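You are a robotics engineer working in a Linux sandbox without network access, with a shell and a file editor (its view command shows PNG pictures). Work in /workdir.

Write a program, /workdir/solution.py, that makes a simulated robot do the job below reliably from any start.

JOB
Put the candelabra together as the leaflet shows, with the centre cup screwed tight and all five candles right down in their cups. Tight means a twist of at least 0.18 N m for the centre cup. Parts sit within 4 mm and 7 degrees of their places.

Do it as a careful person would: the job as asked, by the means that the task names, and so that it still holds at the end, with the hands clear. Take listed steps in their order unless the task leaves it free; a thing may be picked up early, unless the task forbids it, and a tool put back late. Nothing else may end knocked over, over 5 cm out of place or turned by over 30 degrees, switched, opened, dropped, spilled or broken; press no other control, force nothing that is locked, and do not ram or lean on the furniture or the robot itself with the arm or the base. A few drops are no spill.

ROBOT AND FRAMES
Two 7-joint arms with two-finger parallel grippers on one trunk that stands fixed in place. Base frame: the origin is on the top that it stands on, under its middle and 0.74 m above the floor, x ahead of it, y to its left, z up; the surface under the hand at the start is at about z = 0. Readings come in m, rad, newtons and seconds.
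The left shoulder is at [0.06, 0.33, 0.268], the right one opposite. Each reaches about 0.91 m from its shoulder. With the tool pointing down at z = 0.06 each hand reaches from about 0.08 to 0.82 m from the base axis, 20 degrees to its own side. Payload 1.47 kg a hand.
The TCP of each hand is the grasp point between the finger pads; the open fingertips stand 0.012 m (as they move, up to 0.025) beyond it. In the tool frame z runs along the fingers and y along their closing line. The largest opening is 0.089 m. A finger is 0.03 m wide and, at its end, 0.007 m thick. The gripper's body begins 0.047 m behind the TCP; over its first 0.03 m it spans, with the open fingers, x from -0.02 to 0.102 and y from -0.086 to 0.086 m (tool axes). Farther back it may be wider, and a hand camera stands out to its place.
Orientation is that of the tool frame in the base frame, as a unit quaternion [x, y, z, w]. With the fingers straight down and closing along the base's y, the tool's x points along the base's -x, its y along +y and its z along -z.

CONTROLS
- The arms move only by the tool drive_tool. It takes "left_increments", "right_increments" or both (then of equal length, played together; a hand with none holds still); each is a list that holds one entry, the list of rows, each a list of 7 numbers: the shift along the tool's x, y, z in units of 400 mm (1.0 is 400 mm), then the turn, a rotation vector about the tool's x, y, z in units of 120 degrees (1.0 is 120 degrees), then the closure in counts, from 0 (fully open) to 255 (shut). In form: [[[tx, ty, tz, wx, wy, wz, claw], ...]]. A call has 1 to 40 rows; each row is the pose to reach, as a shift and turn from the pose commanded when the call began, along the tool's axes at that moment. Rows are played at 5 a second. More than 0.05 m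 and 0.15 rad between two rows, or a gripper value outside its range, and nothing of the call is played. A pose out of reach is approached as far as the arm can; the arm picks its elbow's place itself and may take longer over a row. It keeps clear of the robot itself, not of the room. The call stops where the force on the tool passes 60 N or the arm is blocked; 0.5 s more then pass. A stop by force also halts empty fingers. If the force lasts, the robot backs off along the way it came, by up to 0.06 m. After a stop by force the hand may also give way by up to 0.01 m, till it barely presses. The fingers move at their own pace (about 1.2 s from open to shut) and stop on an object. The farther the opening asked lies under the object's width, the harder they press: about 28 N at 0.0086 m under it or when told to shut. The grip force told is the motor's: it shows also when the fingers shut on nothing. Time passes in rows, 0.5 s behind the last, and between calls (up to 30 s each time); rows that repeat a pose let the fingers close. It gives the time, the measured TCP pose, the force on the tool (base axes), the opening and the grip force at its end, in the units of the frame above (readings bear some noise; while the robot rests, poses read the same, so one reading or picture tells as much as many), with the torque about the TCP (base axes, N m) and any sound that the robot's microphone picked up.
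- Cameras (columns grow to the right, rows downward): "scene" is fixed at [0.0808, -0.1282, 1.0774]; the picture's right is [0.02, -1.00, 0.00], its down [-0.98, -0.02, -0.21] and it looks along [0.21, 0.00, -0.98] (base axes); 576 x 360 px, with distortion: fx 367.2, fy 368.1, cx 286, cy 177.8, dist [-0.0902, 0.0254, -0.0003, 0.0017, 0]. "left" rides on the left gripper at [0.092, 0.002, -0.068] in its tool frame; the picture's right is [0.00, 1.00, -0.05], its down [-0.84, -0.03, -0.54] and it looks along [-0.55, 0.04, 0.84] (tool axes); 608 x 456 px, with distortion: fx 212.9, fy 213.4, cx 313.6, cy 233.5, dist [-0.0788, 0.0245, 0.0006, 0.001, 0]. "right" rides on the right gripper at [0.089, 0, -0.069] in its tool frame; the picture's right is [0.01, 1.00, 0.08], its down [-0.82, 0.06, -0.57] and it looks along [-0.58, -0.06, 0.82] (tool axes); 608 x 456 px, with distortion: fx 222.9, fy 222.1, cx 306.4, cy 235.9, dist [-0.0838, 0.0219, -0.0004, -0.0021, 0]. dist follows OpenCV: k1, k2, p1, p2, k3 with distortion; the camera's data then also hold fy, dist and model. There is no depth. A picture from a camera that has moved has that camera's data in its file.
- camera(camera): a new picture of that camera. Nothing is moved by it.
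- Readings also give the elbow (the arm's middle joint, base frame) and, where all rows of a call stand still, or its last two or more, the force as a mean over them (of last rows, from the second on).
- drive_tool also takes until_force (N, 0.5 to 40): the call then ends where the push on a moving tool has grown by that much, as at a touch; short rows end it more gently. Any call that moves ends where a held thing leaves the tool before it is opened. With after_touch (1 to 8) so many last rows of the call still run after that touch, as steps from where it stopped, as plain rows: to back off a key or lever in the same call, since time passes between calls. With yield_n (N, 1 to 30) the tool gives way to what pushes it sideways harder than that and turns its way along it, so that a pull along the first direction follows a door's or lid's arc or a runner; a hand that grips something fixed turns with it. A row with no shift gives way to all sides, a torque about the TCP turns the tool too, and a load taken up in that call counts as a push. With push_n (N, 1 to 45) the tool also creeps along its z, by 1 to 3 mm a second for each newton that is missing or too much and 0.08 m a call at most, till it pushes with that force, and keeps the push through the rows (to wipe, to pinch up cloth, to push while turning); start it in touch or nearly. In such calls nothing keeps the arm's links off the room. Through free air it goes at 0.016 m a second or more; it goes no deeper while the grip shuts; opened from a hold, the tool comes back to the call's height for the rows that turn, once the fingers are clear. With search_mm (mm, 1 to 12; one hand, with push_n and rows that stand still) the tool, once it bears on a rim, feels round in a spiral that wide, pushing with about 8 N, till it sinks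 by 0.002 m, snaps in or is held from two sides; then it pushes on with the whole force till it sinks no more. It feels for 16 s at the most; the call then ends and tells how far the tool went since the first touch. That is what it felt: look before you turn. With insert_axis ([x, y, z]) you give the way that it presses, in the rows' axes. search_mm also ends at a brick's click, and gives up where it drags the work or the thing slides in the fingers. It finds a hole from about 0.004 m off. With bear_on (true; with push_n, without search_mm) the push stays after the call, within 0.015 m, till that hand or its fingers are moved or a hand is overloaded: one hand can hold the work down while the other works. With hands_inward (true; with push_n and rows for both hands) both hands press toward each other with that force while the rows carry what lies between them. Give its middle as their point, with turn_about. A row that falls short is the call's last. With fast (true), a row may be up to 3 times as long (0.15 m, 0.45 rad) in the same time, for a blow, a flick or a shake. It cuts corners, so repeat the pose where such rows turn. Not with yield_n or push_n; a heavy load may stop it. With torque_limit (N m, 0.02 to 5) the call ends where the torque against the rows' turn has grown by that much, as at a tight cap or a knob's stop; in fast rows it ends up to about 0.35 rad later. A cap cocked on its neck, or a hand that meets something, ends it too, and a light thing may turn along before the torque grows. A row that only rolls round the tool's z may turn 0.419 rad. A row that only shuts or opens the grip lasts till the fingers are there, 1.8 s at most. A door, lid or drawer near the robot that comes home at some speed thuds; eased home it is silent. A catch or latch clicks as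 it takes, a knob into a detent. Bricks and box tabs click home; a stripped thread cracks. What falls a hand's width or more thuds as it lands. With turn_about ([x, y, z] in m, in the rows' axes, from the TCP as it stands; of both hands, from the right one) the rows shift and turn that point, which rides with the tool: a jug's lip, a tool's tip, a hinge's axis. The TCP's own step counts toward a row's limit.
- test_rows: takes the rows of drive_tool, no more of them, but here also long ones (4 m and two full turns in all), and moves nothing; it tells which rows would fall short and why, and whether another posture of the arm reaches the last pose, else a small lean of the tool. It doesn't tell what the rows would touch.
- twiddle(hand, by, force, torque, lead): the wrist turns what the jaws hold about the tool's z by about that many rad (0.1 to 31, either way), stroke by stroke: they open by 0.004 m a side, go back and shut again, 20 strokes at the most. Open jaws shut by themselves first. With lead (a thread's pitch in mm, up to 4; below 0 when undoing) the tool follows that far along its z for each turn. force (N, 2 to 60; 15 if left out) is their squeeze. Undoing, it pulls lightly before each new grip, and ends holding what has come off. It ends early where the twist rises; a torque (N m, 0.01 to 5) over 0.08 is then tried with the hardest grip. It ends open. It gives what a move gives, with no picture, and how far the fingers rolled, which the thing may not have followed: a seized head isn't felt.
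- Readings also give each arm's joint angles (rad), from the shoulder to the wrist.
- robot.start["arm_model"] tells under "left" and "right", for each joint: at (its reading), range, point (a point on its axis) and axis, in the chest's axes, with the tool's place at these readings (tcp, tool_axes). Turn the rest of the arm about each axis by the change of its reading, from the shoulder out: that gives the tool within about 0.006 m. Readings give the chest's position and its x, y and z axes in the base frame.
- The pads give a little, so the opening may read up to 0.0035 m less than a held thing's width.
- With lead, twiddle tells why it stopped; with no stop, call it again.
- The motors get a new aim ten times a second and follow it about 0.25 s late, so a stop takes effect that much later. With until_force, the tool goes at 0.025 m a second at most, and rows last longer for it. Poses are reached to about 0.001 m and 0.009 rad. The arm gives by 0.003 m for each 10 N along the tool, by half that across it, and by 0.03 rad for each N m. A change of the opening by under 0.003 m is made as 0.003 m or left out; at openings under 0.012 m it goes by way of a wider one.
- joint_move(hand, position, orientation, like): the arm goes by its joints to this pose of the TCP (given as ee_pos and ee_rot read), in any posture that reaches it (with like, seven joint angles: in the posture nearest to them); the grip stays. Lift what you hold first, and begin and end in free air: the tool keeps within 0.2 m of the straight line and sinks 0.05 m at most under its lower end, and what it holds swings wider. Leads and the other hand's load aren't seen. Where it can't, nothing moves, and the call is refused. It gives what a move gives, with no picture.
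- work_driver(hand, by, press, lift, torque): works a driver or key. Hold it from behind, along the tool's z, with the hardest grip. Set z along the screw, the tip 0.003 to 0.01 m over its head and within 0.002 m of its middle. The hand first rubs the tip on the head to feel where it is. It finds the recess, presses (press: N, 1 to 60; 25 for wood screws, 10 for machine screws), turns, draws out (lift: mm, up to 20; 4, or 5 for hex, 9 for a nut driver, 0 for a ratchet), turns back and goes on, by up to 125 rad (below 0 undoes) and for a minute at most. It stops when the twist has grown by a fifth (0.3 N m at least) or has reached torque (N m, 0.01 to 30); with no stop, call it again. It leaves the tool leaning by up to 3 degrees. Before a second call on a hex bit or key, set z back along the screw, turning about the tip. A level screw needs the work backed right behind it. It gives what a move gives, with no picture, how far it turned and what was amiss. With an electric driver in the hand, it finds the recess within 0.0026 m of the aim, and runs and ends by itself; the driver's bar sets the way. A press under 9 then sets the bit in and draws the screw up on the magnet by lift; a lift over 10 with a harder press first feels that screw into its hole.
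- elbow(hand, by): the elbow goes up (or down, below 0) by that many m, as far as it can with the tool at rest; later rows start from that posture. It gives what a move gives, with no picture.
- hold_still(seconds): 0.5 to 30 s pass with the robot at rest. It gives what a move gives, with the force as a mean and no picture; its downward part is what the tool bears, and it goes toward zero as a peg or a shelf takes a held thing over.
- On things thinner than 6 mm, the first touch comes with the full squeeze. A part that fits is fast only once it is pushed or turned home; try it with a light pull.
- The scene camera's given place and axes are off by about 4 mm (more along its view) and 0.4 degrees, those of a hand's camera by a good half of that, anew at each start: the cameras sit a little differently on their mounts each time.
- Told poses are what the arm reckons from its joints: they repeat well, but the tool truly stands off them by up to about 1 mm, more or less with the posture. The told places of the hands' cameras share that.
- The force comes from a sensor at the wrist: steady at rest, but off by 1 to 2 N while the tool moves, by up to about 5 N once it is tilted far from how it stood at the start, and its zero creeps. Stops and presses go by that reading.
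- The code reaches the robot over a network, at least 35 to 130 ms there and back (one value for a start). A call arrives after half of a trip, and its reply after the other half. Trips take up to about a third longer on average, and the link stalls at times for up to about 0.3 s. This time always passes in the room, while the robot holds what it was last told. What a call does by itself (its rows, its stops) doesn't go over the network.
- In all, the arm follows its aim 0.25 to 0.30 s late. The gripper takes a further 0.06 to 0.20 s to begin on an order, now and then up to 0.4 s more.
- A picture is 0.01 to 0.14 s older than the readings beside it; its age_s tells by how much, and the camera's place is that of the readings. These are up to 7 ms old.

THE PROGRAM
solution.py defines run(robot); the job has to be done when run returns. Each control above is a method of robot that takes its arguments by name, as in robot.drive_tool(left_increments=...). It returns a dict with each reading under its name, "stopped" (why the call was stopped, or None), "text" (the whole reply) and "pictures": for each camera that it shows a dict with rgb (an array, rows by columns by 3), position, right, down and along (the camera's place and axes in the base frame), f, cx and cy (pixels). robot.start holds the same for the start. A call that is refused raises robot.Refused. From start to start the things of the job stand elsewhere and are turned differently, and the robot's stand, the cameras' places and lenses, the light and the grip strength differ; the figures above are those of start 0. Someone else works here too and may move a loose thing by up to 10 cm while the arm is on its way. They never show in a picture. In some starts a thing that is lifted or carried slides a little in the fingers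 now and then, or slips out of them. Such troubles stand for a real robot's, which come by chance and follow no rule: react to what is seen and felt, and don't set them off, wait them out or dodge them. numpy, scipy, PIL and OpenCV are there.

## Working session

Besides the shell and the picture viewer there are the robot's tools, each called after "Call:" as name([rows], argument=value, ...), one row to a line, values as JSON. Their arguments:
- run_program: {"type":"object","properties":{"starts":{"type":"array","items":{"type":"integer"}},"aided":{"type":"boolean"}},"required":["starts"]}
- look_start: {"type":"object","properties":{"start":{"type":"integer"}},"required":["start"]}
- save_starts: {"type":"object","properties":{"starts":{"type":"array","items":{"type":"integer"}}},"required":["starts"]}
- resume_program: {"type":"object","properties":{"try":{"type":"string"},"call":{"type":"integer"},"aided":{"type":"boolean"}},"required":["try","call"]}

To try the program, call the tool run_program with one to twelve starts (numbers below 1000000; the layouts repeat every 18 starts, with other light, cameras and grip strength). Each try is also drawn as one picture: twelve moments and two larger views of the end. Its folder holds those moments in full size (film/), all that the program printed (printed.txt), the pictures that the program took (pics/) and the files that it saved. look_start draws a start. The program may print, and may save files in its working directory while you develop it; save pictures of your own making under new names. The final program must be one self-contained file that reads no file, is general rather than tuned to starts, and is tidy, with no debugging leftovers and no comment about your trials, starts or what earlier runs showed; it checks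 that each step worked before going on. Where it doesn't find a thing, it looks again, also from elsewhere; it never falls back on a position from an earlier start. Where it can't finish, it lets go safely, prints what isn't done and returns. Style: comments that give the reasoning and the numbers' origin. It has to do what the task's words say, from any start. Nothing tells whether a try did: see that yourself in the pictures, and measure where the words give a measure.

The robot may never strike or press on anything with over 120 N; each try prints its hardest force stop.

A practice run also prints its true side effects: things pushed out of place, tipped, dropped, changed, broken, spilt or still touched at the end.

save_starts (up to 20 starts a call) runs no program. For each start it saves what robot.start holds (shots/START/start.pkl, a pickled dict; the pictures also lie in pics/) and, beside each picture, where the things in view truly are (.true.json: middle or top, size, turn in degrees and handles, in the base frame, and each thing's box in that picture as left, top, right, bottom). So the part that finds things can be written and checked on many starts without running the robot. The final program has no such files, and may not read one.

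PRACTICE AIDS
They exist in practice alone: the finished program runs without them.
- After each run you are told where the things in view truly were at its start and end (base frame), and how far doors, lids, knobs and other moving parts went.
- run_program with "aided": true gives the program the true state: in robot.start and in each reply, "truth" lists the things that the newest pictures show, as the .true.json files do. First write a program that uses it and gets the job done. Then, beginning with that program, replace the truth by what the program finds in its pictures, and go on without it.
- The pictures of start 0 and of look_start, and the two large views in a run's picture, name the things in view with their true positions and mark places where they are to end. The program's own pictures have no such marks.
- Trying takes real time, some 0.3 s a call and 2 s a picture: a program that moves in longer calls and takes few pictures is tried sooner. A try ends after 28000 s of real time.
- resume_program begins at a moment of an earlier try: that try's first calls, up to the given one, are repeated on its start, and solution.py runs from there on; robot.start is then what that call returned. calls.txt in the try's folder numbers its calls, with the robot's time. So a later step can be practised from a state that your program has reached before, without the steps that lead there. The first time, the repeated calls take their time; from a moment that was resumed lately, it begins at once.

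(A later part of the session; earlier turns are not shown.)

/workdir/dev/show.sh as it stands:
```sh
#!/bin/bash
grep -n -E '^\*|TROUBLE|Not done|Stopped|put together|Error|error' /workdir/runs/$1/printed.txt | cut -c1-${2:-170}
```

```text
                                                                                                                                                                                                                                                                                                                                                                                                                                                                                                                                                                                                                                                                                                                                                                                                                                                                                                                                                                                                                                                                                                                                                                                                                                                                                                                                                                                                                                                                                                                                                                                                                                                                                                                                                                                                                                                                                                                                                                                                                                                                                                                                                                                                                                             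                                                                                                                                                                                                                                                                                                                          
cpu 317 calls 499 views 114

start 1039: the program ran to its end; ended at 1197 s after 484 calls; force stops 0; side effects: none; picture: runs/057_start1039/film.png
truly, at the start (base frame, m): long branch middle [0.607, 0.245, 0.017], turned -148.0 degrees; spacer bead middle [0.493, 0.035, 0.007], turned 17.0 degrees; short branch middle [0.407, -0.109, 0.017], turned -122.0 degrees; drip pan middle [0.506, 0.448, 0.002], turned -82.0 degrees; drip pan middle [0.63, 0.336, 0.002], turned 123.0 degrees; drip pan middle [0.426, 0.324, 0.002], turned 111.0 degrees; drip pan middle [0.593, 0.514, 0.002], turned 43.0 degrees; red candle middle [0.224, 0.048, 0.05], turned 80.0 degrees; red candle middle [0.176, 0.012, 0.05], turned -169.0 degrees; red candle middle [0.128, -0.024, 0.05], turned 167.0 degrees; red candle middle [0.236, -0.018, 0.05], turned 37.0 degrees; red candle middle [0.187, -0.054, 0.05], turned 103.0 degrees; centre cup middle [0.282, 0.11, 0.013], turned -148.0 degrees; candelabra foot middle [0.403, 0.166, 0.077], turned -166.0 degrees; candle holder block middle [0.194, -0.012, 0.008], turned -143.0 degrees; leaflet middle [0.795, 0.182, 0.129], turned -135.0 degrees
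truly, at the end (base frame, m): long branch middle [0.403, 0.166, 0.112], turned -165.0 degrees; spacer bead middle [0.404, 0.166, 0.118], turned 122.0 degrees; short branch middle [0.403, 0.166, 0.15], turned -75.0 degrees; drip pan middle [0.382, 0.248, 0.153], turned 67.0 degrees; drip pan middle [0.515, 0.195, 0.115], turned 137.0 degrees; drip pan middle [0.292, 0.136, 0.115], turned 102.0 degrees; drip pan middle [0.425, 0.083, 0.153], turned -122.0 degrees; red candle middle [0.292, 0.136, 0.163], turned 161.0 degrees; red candle middle [0.381, 0.248, 0.201], turned -20.0 degrees; red candle middle [0.403, 0.166, 0.221], turned 68.0 degrees; red candle middle [0.514, 0.195, 0.163], turned 30.0 degrees; red candle middle [0.425, 0.084, 0.201], turned 95.0 degrees; centre cup middle [0.403, 0.166, 0.168], turned -62.0 degrees; wax taper tin middle [0.309, -0.363, 0.062], turned -151.0 degrees
                                                                                                                                                                                                                                                                                                                                                                                                                                                                                                                                                                                                                                                                                                                                                                                                                                                                                                                                                                                                                                                                                                                                                                                                                                                                                                                                                                                                                                                                                                                                              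                                                                                                                                                                                                                                                                                                                                                                                                                                                                                                                                                                                                                                                                                                                                                                                                                                                                                                                                                                                                                         
cpu 330 calls 484 views 111

start 1040: the program ran to its end; ended at 1395 s after 554 calls; force stops 0; side effects: none; picture: runs/057_start1040/film.png
truly, at the start (base frame, m): long branch middle [0.474, -0.023, 0.011], turned 75.0 degrees; spacer bead middle [0.215, -0.269, 0.001], turned -17.0 degrees; short branch middle [0.454, -0.392, 0.011], turned -175.0 degrees; drip pan middle [0.397, -0.064, -0.004], turned 129.0 degrees; drip pan middle [0.232, 0.029, -0.004], turned -65.0 degrees; drip pan middle [0.495, -0.249, -0.004], turned 151.0 degrees; drip pan middle [0.379, 0.143, -0.004], turned 90.0 degrees; red candle middle [0.217, -0.396, 0.044], turned -9.0 degrees; red candle middle [0.213, -0.456, 0.044], turned 168.0 degrees; red candle middle [0.208, -0.515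, 0.044], turned -52.0 degrees; red candle middle [0.275, -0.43, 0.044], turned -19.0 degrees; red candle middle [0.27, -0.49, 0.044], turned -92.0 degrees; leaflet middle [0.699, -0.035, 0.123], turned -95.0 degrees; candelabra foot middle [0.369, -0.259, 0.071], turned -67.0 degrees; candle holder block middle [0.243, -0.458, 0.002], turned -95.0 degrees
truly, at the end (base frame, m): long branch middle [0.368, -0.255, 0.106], turned 107.0 degrees; spacer bead middle [0.367, -0.255, 0.112], turned 91.0 degrees; short branch middle [0.368, -0.255, 0.144], turned -163.0 degrees; drip pan middle [0.333, -0.146, 0.108], turned 146.0 degrees; drip pan middle [0.449, -0.232, 0.146], turned -161.0 degrees; drip pan middle [0.401, -0.365, 0.108], turned 123.0 degrees; drip pan middle [0.286, -0.28, 0.146], turned 152.0 degrees; red candle middle [0.334, -0.145, 0.157], turned 166.0 degrees; red candle middle [0.449, -0.231, 0.195], turned -41.0 degrees; red candle middle [0.368, -0.255, 0.215], turned 57.0 degrees; red candle middle [0.401, -0.365, 0.157], turned 43.0 degrees; red candle middle [0.287, -0.279, 0.195], turned 84.0 degrees; centre cup middle [0.368, -0.255, 0.162], turned -84.0 degrees; candle holder block middle [0.242, -0.458, 0.002], turned -94.0 degrees
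                                                                                                                                                                                                                                                                                                                                                                                                                                                                                                                                                                                                                                                                                                                                                                                                                                                                                                                                                                                                                                                                                                                                                                                                                                                                                                                                                                                                                                                                                                                                                                                                                                                                                                                                                                                                                                                                                                                                                                                                                                                                                                                                                                                                                                                                                                                                                                                                                                                                                                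                                                                       
cpu 376 calls 554 views 107

start 1041: the program ran to its end; ended at 1018 s after 429 calls; force stops 0; side effects: none; picture: runs/057_start1041/film.png
truly, at the start (base frame, m): long branch middle [0.585, 0.228, 0.012], turned -129.0 degrees; spacer bead middle [0.271, 0.312, 0.002], turned -80.0 degrees; short branch middle [0.331, -0.186, 0.012], turned 111.0 degrees; drip pan middle [0.412, 0.258, -0.003], turned -40.0 degrees; drip pan middle [0.559, 0.407, -0.003], turned -20.0 degrees; drip pan middle [0.39, -0.044, -0.003], turned 8.0 degrees; drip pan middle [0.384, 0.396, -0.003], turned 111.0 degrees; red candle middle [0.195, 0.007, 0.045], turned -156.0 degrees; red candle middle [0.152, -0.035, 0.045], turned -108.0 degrees; red candle middle [0.108, -0.077, 0.045], turned 28.0 degrees; red candle middle [0.215, -0.057, 0.045], turned -50.0 degrees; red candle middle [0.172, -0.099, 0.045], turned -96.0 degrees; centre cup middle [0.246, 0.115, 0.014], turned -109.0 degrees; candelabra foot middle [0.375, 0.105, 0.072], turned -120.0 degrees; leaflet middle [0.728, 0.128, 0.124], turned -135.0 degrees; candle holder block middle [0.172, -0.056, 0.003], turned -136.0 degrees
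truly, at the end (base frame, m): long branch middle [0.375, 0.105, 0.107], turned -32.0 degrees; spacer bead middle [0.375, 0.105, 0.113], turned -22.0 degrees; short branch middle [0.376, 0.105, 0.145], turned 57.0 degrees; drip pan middle [0.277, 0.165, 0.109], turned 64.0 degrees; drip pan middle [0.422, 0.176, 0.147], turned 15.0 degrees; drip pan middle [0.473, 0.043, 0.109], turned 44.0 degrees; drip pan middle [0.331, 0.033, 0.147], turned 123.0 degrees; red candle middle [0.473, 0.044, 0.158], turned 38.0 degrees; red candle middle [0.331, 0.034, 0.196], turned 17.0 degrees; red candle middle [0.377, 0.104, 0.216], turned 16.0 degrees; red candle middle [0.28, 0.166, 0.158], turned -82.0 degrees; red candle middle [0.422, 0.176, 0.196], turned 74.0 degrees; centre cup middle [0.376, 0.105, 0.163], turned -34.0 degrees; wax taper tin middle [0.341, -0.406, 0.057], turned -175.0 degrees; silver polish tin middle [0.319, -0.526, 0.042], turned -75.0 degrees
                                                                                                                                                                                                                                                                                                                                                                                                                                                                                                                                                                                                                                                                                                                                                                                                                                                                                                                                                                                                                                                                                                                                                                                                                                                                                                                                                                                                                                                                             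                                                                                                                                                                                                                                                                                                                                                                                                                                                                                                                                                                                                                                                                                                                                                                                                                                                                                                                                                                                                                                                                                           
cpu 274 calls 429 views 94

start 1042: the program ran to its end; ended at 1253 s after 530 calls; force stops 0; side effects: none; picture: runs/057_start1042/film.png
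truly, at the start (base frame, m): long branch middle [0.436, 0.071, 0.013], turned -84.0 degrees; spacer bead middle [0.145, 0.071, 0.003], turned -62.0 degrees; short branch middle [0.639, -0.224, 0.013], turned -62.0 degrees; drip pan middle [0.345, 0.179, -0.002], turned -158.0 degrees; drip pan middle [0.341, 0.002, -0.002], turned 99.0 degrees; drip pan middle [0.477, -0.143, -0.002], turned -8.0 degrees; drip pan middle [0.237, 0.012, -0.002], turned -37.0 degrees; red candle middle [0.266, -0.335, 0.046], turned -88.0 degrees; red candle middle [0.269, -0.395, 0.046], turned -103.0 degrees; red candle middle [0.272, -0.455, 0.046], turned -46.0 degrees; red candle middle [0.328, -0.362, 0.046], turned 26.0 degrees; red candle middle [0.331, -0.422, 0.046], turned 109.0 degrees; centre cup middle [0.394, -0.273, 0.015], turned -112.0 degrees; leaflet middle [0.589, 0.142, 0.125], turned -84.0 degrees; candle holder block middle [0.299, -0.393, 0.004], turned -87.0 degrees; candelabra foot middle [0.339, -0.154, 0.073], turned -35.0 degrees
truly, at the end (base frame, m): long branch middle [0.337, -0.154, 0.108], turned -123.0 degrees; spacer bead middle [0.337, -0.154, 0.114], turned -48.0 degrees; short branch middle [0.337, -0.154, 0.146], turned 149.0 degrees; drip pan middle [0.264, -0.111, 0.149], turned -77.0 degrees; drip pan middle [0.399, -0.057, 0.111], turned 134.0 degrees; drip pan middle [0.275, -0.252, 0.111], turned -108.0 degrees; drip pan middle [0.41, -0.198, 0.149], turned -68.0 degrees; red candle middle [0.275, -0.251, 0.159], turned -78.0 degrees; red candle middle [0.41, -0.198, 0.197], turned -89.0 degrees; red candle middle [0.337, -0.154, 0.217], turned 121.0 degrees; red candle middle [0.399, -0.058, 0.159], turned 62.0 degrees; red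 candle middle [0.264, -0.111, 0.197], turned -12.0 degrees; centre cup middle [0.337, -0.154, 0.164], turned -79.0 degrees; candle holder block middle [0.299, -0.393, 0.004], turned -87.0 degrees
                                                                                                                                                                                                                                                                                                                                                                                                                                                                                                                                                                                                                                                                                                                                                                                                                                                                                                                                                                                                                                                                                                                                                                                                                                                                                                                                                                                                                                                                                                                                                                                                                                                                                                                                                                                                                                                                                                                                                                                                                                                                                                                                                                                                                                                                                           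                                                                                                                                                                                                                                                                            
cpu 317 calls 530 views 105

start 1043: the program ran to its end; ended at 1279 s after 512 calls; force stops 0; side effects: none; picture: runs/057_start1043/film.png
truly, at the start (base frame, m): long branch middle [0.671, 0.184, 0.013], turned -125.0 degrees; spacer bead middle [0.313, 0.277, 0.003], turned 80.0 degrees; short branch middle [0.399, -0.106, 0.013], turned -151.0 degrees; drip pan middle [0.565, 0.366, -0.003], turned 16.0 degrees; drip pan middle [0.548, 0.264, -0.003], turned 94.0 degrees; drip pan middle [0.68, 0.379, -0.003], turned 43.0 degrees; drip pan middle [0.372, 0.21, -0.003], turned -117.0 degrees; red candle middle [0.264, 0.011, 0.046], turned -29.0 degrees; red candle middle [0.216, -0.025, 0.046], turned -160.0 degrees; red candle middle [0.167, -0.06, 0.046], turned -15.0 degrees; red candle middle [0.275, -0.056, 0.046], turned -118.0 degrees; red candle middle [0.227, -0.091, 0.046], turned -110.0 degrees; centre cup middle [0.33, 0.028, 0.009], turned 139.0 degrees; candelabra foot middle [0.445, 0.13, 0.072], turned -85.0 degrees; candle holder block middle [0.233, -0.049, 0.004], turned -144.0 degrees; leaflet middle [0.821, 0.111, 0.124], turned -130.0 degrees
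truly, at the end (base frame, m): long branch middle [0.445, 0.128, 0.108], turned -173.0 degrees; spacer bead middle [0.446, 0.128, 0.114], turned 86.0 degrees; short branch middle [0.445, 0.128, 0.146], turned 96.0 degrees; drip pan middle [0.454, 0.043, 0.148], turned -46.0 degrees; drip pan middle [0.559, 0.141, 0.11], turned -33.0 degrees; drip pan middle [0.435, 0.212, 0.148], turned -63.0 degrees; drip pan middle [0.33, 0.115, 0.11], turned -44.0 degrees; red candle middle [0.331, 0.115, 0.159], turned -44.0 degrees; red candle middle [0.454, 0.043, 0.197], turned -135.0 degrees; red candle middle [0.445, 0.128, 0.217], turned -11.0 degrees; red candle middle [0.559, 0.142, 0.159], turned -20.0 degrees; red candle middle [0.435, 0.212, 0.197], turned 144.0 degrees; centre cup middle [0.445, 0.128, 0.164], turned -180.0 degrees; wax taper tin middle [0.363, -0.419, 0.058], turned -98.0 degrees; silver polish tin middle [0.238, -0.451, 0.043], turned -179.0 degrees
                                                                                                                                                                                                                                                                                                                                                                                                                                                                                                                                                                                                                                                                                                                                                                                                                                                                                                                                                                                                                                                                                                                                                                                                                                                                                                                                                                                                                                                                      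                                                                                                                                                                                                                                                                                                                                                                                                                                                                                                                                                                                                                                                                                                                                                                                                                                                                                                                                                                                                                                                                                                 
cpu 353 calls 512 views 121

start 1044: the program ran to its end; ended at 1388 s after 620 calls; force stops 0; side effects: none; picture: runs/057_start1044/film.png
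truly, at the start (base frame, m): long branch middle [0.542, -0.089, 0.021], turned -79.0 degrees; spacer bead middle [0.355, -0.292, 0.011], turned 14.0 degrees; short branch middle [0.596, -0.434, 0.021], turned 168.0 degrees; drip pan middle [0.24, 0.102, 0.005], turned -178.0 degrees; drip pan middle [0.284, -0.046, 0.005], turned 91.0 degrees; drip pan middle [0.232, -0.263, 0.005], turned 28.0 degrees; drip pan middle [0.223, 0.01, 0.005], turned 157.0 degrees; red candle middle [0.269, -0.376, 0.054], turned -132.0 degrees; red candle middle [0.278, -0.436, 0.054], turned -47.0 degrees; red candle middle [0.287, -0.495, 0.054], turned -4.0 degrees; red candle middle [0.333, -0.397, 0.054], turned -71.0 degrees; red candle middle [0.342, -0.456, 0.054], turned -164.0 degrees; centre cup middle [0.399, 0.139, 0.016], turned -124.0 degrees; candelabra foot middle [0.37, -0.183, 0.08], turned -91.0 degrees; leaflet middle [0.684, 0.095, 0.132], turned -91.0 degrees; candle holder block middle [0.307, -0.431, 0.012], turned -81.0 degrees
truly, at the end (base frame, m): long branch middle [0.37, -0.183, 0.115], turned -1.0 degrees; spacer bead middle [0.371, -0.183, 0.121], turned -132.0 degrees; short branch middle [0.37, -0.183, 0.153], turned -91.0 degrees; drip pan middle [0.24, 0.102, 0.005], turned -178.0 degrees; drip pan middle [0.284, -0.046, 0.005], turned 91.0 degrees; drip pan middle [0.249, -0.169, 0.005], turned 27.0 degrees; drip pan middle [0.223, 0.01, 0.005], turned 157.0 degrees; red candle middle [0.269, -0.376, 0.054], turned -132.0 degrees; red candle middle [0.278, -0.436, 0.054], turned -47.0 degrees; red candle middle [0.287, -0.495, 0.054], turned -4.0 degrees; red candle middle [0.333, -0.397, 0.054], turned -71.0 degrees; red candle middle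 [0.342, -0.456, 0.054], turned -164.0 degrees; centre cup middle [0.37, -0.183, 0.171], turned -79.0 degrees; candle holder block middle [0.307, -0.431, 0.012], turned -81.0 degrees; candelabra foot middle [0.37, -0.183, 0.08], turned -91.0 degrees
                                                                                                                                                                                                                                                                                                                                                                                                                                                                                                                                                                                                                                                                                                                                                                                                                                                                                                                                                                                                                                                                                                                                                                                                                                                                                                                                                                                                                                                                                                                                                                                                                                                                                                                                                                                                                                                                                                                                                                                                                                                                                                                                                                                                                                      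                                                                                                                                                                                                                                                                                                                                 
cpu 388 calls 620 views 180

start 1045: the program ran to its end; ended at 2098 s after 818 calls; force stops 0; side effects: none; picture: runs/057_start1045/film.png
truly, at the start (base frame, m): long branch middle [0.406, 0.362, 0.012], turned 90.0 degrees; spacer bead middle [0.327, 0.246, 0.002], turned -15.0 degrees; short branch middle [0.521, -0.105, 0.012], turned 83.0 degrees; drip pan middle [0.141, 0.132, -0.004], turned 13.0 degrees; drip pan middle [0.255, 0.38, -0.004], turned -89.0 degrees; drip pan middle [0.143, 0.053, -0.004], turned -86.0 degrees; drip pan middle [0.473, 0.095, -0.004], turned -18.0 degrees; red candle middle [0.233, -0.109, 0.045], turned 75.0 degrees; red candle middle [0.248, -0.167, 0.045], turned 12.0 degrees; red candle middle [0.263, -0.225, 0.045], turned -95.0 degrees; red candle middle [0.299, -0.123, 0.045], turned -119.0 degrees; red candle middle [0.314, -0.181, 0.045], turned 124.0 degrees; centre cup middle [0.232, -0.018, 0.007], turned -87.0 degrees; leaflet middle [0.561, 0.416, 0.123], turned -83.0 degrees; candle holder block middle [0.277, -0.16, 0.003], turned -75.0 degrees; candelabra foot middle [0.321, 0.108, 0.071], turned -84.0 degrees
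truly, at the end (base frame, m): long branch middle [0.315, 0.105, 0.106], turned 6.0 degrees; spacer bead middle [0.316, 0.105, 0.112], turned -101.0 degrees; short branch middle [0.316, 0.105, 0.144], turned 94.0 degrees; drip pan middle [0.43, 0.118, 0.109], turned -49.0 degrees; drip pan middle [0.31, 0.189, 0.147], turned 102.0 degrees; drip pan middle [0.322, 0.02, 0.147], turned -172.0 degrees; drip pan middle [0.2, 0.093, 0.109], turned -56.0 degrees; red candle middle [0.429, 0.118, 0.157], turned 83.0 degrees; red candle middle [0.322, 0.02, 0.195], turned 15.0 degrees; red candle middle [0.316, 0.105, 0.215], turned -25.0 degrees; red candle middle [0.201, 0.092, 0.158], turned -135.0 degrees; red candle middle [0.31, 0.19, 0.195], turned 149.0 degrees; centre cup middle [0.315, 0.105, 0.162], turned 166.0 degrees; candle holder block middle [0.277, -0.159, 0.003], turned -75.0 degrees; leaflet middle [0.573, 0.409, 0.123], turned -82.0 degrees; wax taper tin middle [0.704, -0.235, 0.057], turned -114.0 degrees
                                                                                                                                                                                                                                                                                                                                                                                                                                                                                                                                                                                                                                                                                                                                                                                                                                                                                                                                                                                                                                                                                                                                                                                                                                                                                                                                                                                                                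                                                                                                                                                                                                                                                                                                                                                                                                                                                                                                                                                                                                                                                                                                                                                                                                                                                                                                                                                                                                                                                                                                                                                       
cpu 624 calls 818 views 186

start 1046: the program ran to its end; ended at 1294 s after 563 calls; force stops 0; side effects: none; picture: runs/057_start1046/film.png
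truly, at the start (base frame, m): long branch middle [0.692, 0.24, 0.017], turned 36.0 degrees; spacer bead middle [0.339, 0.421, 0.007], turned 84.0 degrees; short branch middle [0.438, -0.061, 0.017], turned -117.0 degrees; drip pan middle [0.365, 0.301, 0.001], turned -35.0 degrees; drip pan middle [0.678, 0.423, 0.001], turned -50.0 degrees; drip pan middle [0.478, 0.375, 0.001], turned -128.0 degrees; drip pan middle [0.517, 0.525, 0.001], turned -81.0 degrees; red candle middle [0.189, 0.086, 0.05], turned -179.0 degrees; red candle middle [0.145, 0.046, 0.05], turned 1.0 degrees; red candle middle [0.101, 0.005, 0.05], turned -79.0 degrees; red candle middle [0.208, 0.022, 0.05], turned -17.0 degrees; red candle middle [0.164, -0.019, 0.05], turned 22.0 degrees; centre cup middle [0.305, 0.127, 0.013], turned 112.0 degrees; candelabra foot middle [0.411, 0.167, 0.077], turned -166.0 degrees; candle holder block middle [0.165, 0.024, 0.008], turned -138.0 degrees; leaflet middle [0.825, 0.115, 0.128], turned -141.0 degrees
truly, at the end (base frame, m): long branch middle [0.412, 0.167, 0.112], turned 16.0 degrees; spacer bead middle [0.412, 0.166, 0.118], turned 77.0 degrees; short branch middle [0.412, 0.166, 0.15], turned -74.0 degrees; drip pan middle [0.523, 0.199, 0.114], turned -20.0 degrees; drip pan middle [0.436, 0.085, 0.152], turned 58.0 degrees; drip pan middle [0.302, 0.134, 0.114], turned -68.0 degrees; drip pan middle [0.388, 0.248, 0.152], turned 94.0 degrees; red candle middle [0.523, 0.199, 0.163], turned 17.0 degrees; red candle middle [0.436, 0.084, 0.201], turned -95.0 degrees; red candle middle [0.412, 0.166, 0.221], turned -63.0 degrees; red candle middle [0.303, 0.134, 0.163], turned -180.0 degrees; red candle middle [0.39, 0.248, 0.201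], turned 83.0 degrees; centre cup middle [0.412, 0.167, 0.168], turned 85.0 degrees; wax taper tin middle [0.299, -0.346, 0.062], turned -94.0 degrees; silver polish tin middle [0.255, -0.444, 0.047], turned -95.0 degrees
                                                                                                                                                                                                                                                                                                                                                                                                                                                                                                                                                                                                                                                                                                                                                                                                                                                                                                                                                                                                                                                                                                                                                                                                                                                                                                                                                                                                                                                                                                                                                                                                                                                                                                                                                                                                                                                                                                                                                                                                                                                                                                                                                                                                                                                                 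                                                                                                                                                                                                                                                                                                      
cpu 326 calls 562 views 118

start 1047: the program ran to its end; ended at 2017 s after 851 calls; force stops 0; side effects: none; picture: runs/057_start1047/film.png
truly, at the start (base frame, m): long branch middle [0.458, -0.06, 0.02], turned -103.0 degrees; spacer bead middle [0.384, -0.415, 0.01], turned -106.0 degrees; short branch middle [0.513, -0.501, 0.02], turned -3.0 degrees; drip pan middle [0.176, -0.284, 0.004], turned 102.0 degrees; drip pan middle [0.161, -0.067, 0.004], turned -29.0 degrees; drip pan middle [0.227, -0.104, 0.004], turned -137.0 degrees; drip pan middle [0.368, 0.081, 0.004], turned -125.0 degrees; red candle middle [0.23, -0.471, 0.053], turned 113.0 degrees; red candle middle [0.212, -0.528, 0.053], turned 134.0 degrees; red candle middle [0.193, -0.585, 0.053], turned 4.0 degrees; red candle middle [0.278, -0.518, 0.053], turned 59.0 degrees; red candle middle [0.26, -0.575, 0.053], turned 133.0 degrees; centre cup middle [0.268, -0.398, 0.022], turned -101.0 degrees; leaflet middle [0.608, -0.018, 0.131], turned -96.0 degrees; candelabra foot middle [0.334, -0.261, 0.08], turned -151.0 degrees; candle holder block middle [0.24, -0.537, 0.011], turned -108.0 degrees
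truly, at the end (base frame, m): long branch middle [0.334, -0.261, 0.115], turned 29.0 degrees; spacer bead middle [0.335, -0.26, 0.121], turned -76.0 degrees; short branch middle [0.334, -0.26, 0.153], turned 120.0 degrees; drip pan middle [0.235, -0.317, 0.117], turned 87.0 degrees; drip pan middle [0.376, -0.334, 0.155], turned 113.0 degrees; drip pan middle [0.435, -0.204, 0.117], turned -84.0 degrees; drip pan middle [0.292, -0.187, 0.155], turned 84.0 degrees; red candle middle [0.235, -0.316, 0.166], turned 166.0 degrees; red candle middle [0.376, -0.334, 0.204], turned -87.0 degrees; red candle middle [0.335, -0.26, 0.224], turned 63.0 degrees; red candle middle [0.435, -0.204, 0.166], turned -157.0 degrees; red candle middle [0.294, -0.185, 0.204], turned -151.0 degrees; centre cup middle [0.334, -0.26, 0.171], turned 41.0 degrees; candle holder block middle [0.24, -0.537, 0.011], turned -108.0 degrees
                                                                                                                                                                                                                                                                                                                                                                                                                                                                                                                                                                                                                                                                                                                                                                                                                                                                                                                                                                                                                                                                                                                                                                                                                                                                                                                                                                                                                                                                                                                                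                                                                                                                                                                                                                                                                                                                                                                                                                                                                                                                                                                                                                                                                                                                                                                                                                                                                                                                                                                                                                                       
cpu 571 calls 849 views 161
```

```bash
cd /workdir && dev/show.sh 057_start1044 | cut -c1-260 | tail -60
```

```text
290:* track foot 0.61 err [0.8 0.3 1. ] yaw 0.2 tilt 0.0/0 (0.2s)
300:* candidates bead [0.82, 0.44, 0.11] (1.1s)
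309:* identify bead 0.88 err [60.2  6.1  0.5] tilt 0.0/0 (5.0s)
310:* find bead err [60.2  6.1  0.5] tilt 0.0/0 (6.4s)
311:* ==== advance bead after call 257 [snap 12]
312:* plan #1 bead right slant -12 cost 0.64 from [ 0.42 -0.29  0.  ]/0 to [ 0.37 -0.18  0.11]/0 fit (3.4s)
316:* track bead 0.87 err [60.5  6.5  0.5] tilt 0.0/0 (0.1s)
325:* sight_held bead agree 0.83 moved [-0.7 -0.2 -0.3] [ 0.1 -0.2 -0. ] err [-0.2 -0.3  1.5] tilt 0.2/180 (0.2s)
326:* track foot 0.58 err [0.9 0.4 1. ] yaw 0.2 tilt 0.0/0 (0.2s)
329:* lower bead True calls 1 off(tool) [ 0.3  0.1 -0.4] (0.0s)
333:* track foot 0.56 err [0.8 0.3 1. ] yaw 0.2 tilt 0.0/0 (0.1s)
334:* gauge bead rise -0.4 agree 0.82 err [-0.2  0.3  0.5] tilt 0.0/180 (0.3s)
335:* ==== advance short branch after call 274 [snap 13]
336:* plan #2 short branch right slant -0 cost 0.50 from [ 0.6  -0.43  0.  ]/0 to [ 0.37 -0.18  0.13]/0 fit (0.9s)
340:* track short branch 0.70 err [0.9 0.2 0.5] yaw 0.4 tilt 0.0/0 (0.2s)
348:* sight_held short branch agree 0.56 moved [-0.2 -0.3 -0.8] [-0.1  0.3 -0. ] err [0.5 0.2 1.8] yaw 0.2 tilt 0.5/0 (0.7s)
349:* track foot 0.62 err [0.8 0.2 1. ] yaw 0.2 tilt 0.0/0 (0.3s)
353:* lower short branch True calls 2 off(tool) [-0.  -0.5 -1.6] (0.0s)
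357:* track foot 0.64 err [0.8 0.3 1. ] yaw 0.2 tilt 0.0/0 (0.1s)
358:* gauge short branch rise 0.6 agree 0.63 err [0.8 0.3 0.5] yaw 0.2 tilt 0.0/0 (0.5s)
359:* ==== advance centre cup after call 291 [snap 14]
360:* plan #3 centre cup left slant -0 cost 0.16 from [0.42 0.08 0.  ]/0 to [ 0.37 -0.18  0.15]/0 fit (2.0s)
365:* track centre cup 0.67 err [1.3 0.7 0.5] tilt 0.0/0 (0.1s)
376:* sight_held centre cup agree 0.58 moved [ 0.6 -0.  -0.5] [-0.1  0.9 -0. ] err [0.2 0.5 1.9] tilt 0.9/0 (0.2s)
377:* track foot 0.64 err [0.9 0.3 1. ] yaw 0.2 tilt 0.0/0 (0.3s)
380:* lower centre cup True calls 1 off(tool) [-0.5 -0.4 -0.2] (0.0s)
388:* track foot 0.64 err [0.9 0.3 1. ] yaw 0.2 tilt 0.0/0 (0.2s)
389:* gauge centre cup rise 0.5 agree 0.62 err [0.9 0.3 1.5] tilt 0.0/0 (0.5s)
390:* ==== tighten centre cup after call 315 [snap 15]
417:* track foot 0.56 err [1.5 0.5 1. ] yaw 0.3 tilt 0.0/0 (0.2s)
418:* ==== advance drip pan after call 341 [snap 16]
419:* plan #4 drip pan left slant -0 cost 0.71 from [ 0.23 -0.26  0.  ]/0 to [ 0.49 -0.18  0.11]/0 fit (2.0s)
426:* track drip pan 0.93 err [0.2 0.1 0.5] tilt 0.0/0 (0.1s)
429:  TROUBLE the drip pan is not between the fingers as it should be [snap 17]
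430:* ==== recover drip pan after call 349 [snap 18]
442:* track foot 0.61 err [0.7 0.4 1. ] yaw 0.2 tilt 0.0/0 (0.3s)
452:* candidates drip pan [0.66, 0.5] (0.3s)
464:* identify drip pan 0.00 err [0.5 1.  0.5] tilt 0.0/0 (6.4s)
505:* candidates drip pan [0.78, 0.61] (0.7s)
520:* identify drip pan 0.94 err [0.3 0.3 0.5] tilt 0.0/0 (7.3s)
521:* find drip pan err [0.3 0.3 0.5] tilt 0.0/0 (8.8s)
522:* ==== advance drip pan after call 434 [snap 19]
523:* plan #4 drip pan left slant 62 cost 1.97 from [ 0.25 -0.17  0.  ]/0 to [0.42 0.04 0.  ]/0 carry (10.2s)
528:  TROUBLE no free way for the left hand [snap 20]
529:* ==== recover drip pan after call 438 [snap 21]
534:* track foot 0.58 err [0.8 0.4 1. ] yaw 0.2 tilt 0.0/0 (0.3s)
548:* candidates drip pan [0.72, 0.57] (0.5s)
560:* identify drip pan 0.00 err [ 0.5 -0.5  0.5] tilt 0.0/0 (4.4s)
600:* candidates drip pan [0.78, 0.61] (0.7s)
610:* identify drip pan 0.00 err [-1.1 -0.6  0.5] tilt 0.0/0 (3.1s)
611:  TROUBLE no free way for the left hand [snap 22]
612:  TROUBLE no free way for the left hand [snap 23]
656:* candidates drip pan [0.71, 0.54, 0.18, 0.03] (0.7s)
666:* identify drip pan 0.00 err [-1.   1.   0.5] tilt 0.0/0 (3.3s)
667:* identify drip pan 0.00 err [473.  291.    0.5] tilt 0.0/0 (0.6s)
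699:  TROUBLE no free way for the left hand [snap 24]
711:* candidates drip pan [0.69, 0.5] (0.6s)
721:* identify drip pan 0.00 err [-1.  -0.5  0.5] tilt 0.0/0 (3.1s)
722:Stopped: the drip pan is nowhere to be seen
726:Not done: a drip pan is not in its place; a drip pan is not in its place; a drip pan is not in its place; a drip pan is not in its place; a candle is not in its place
```

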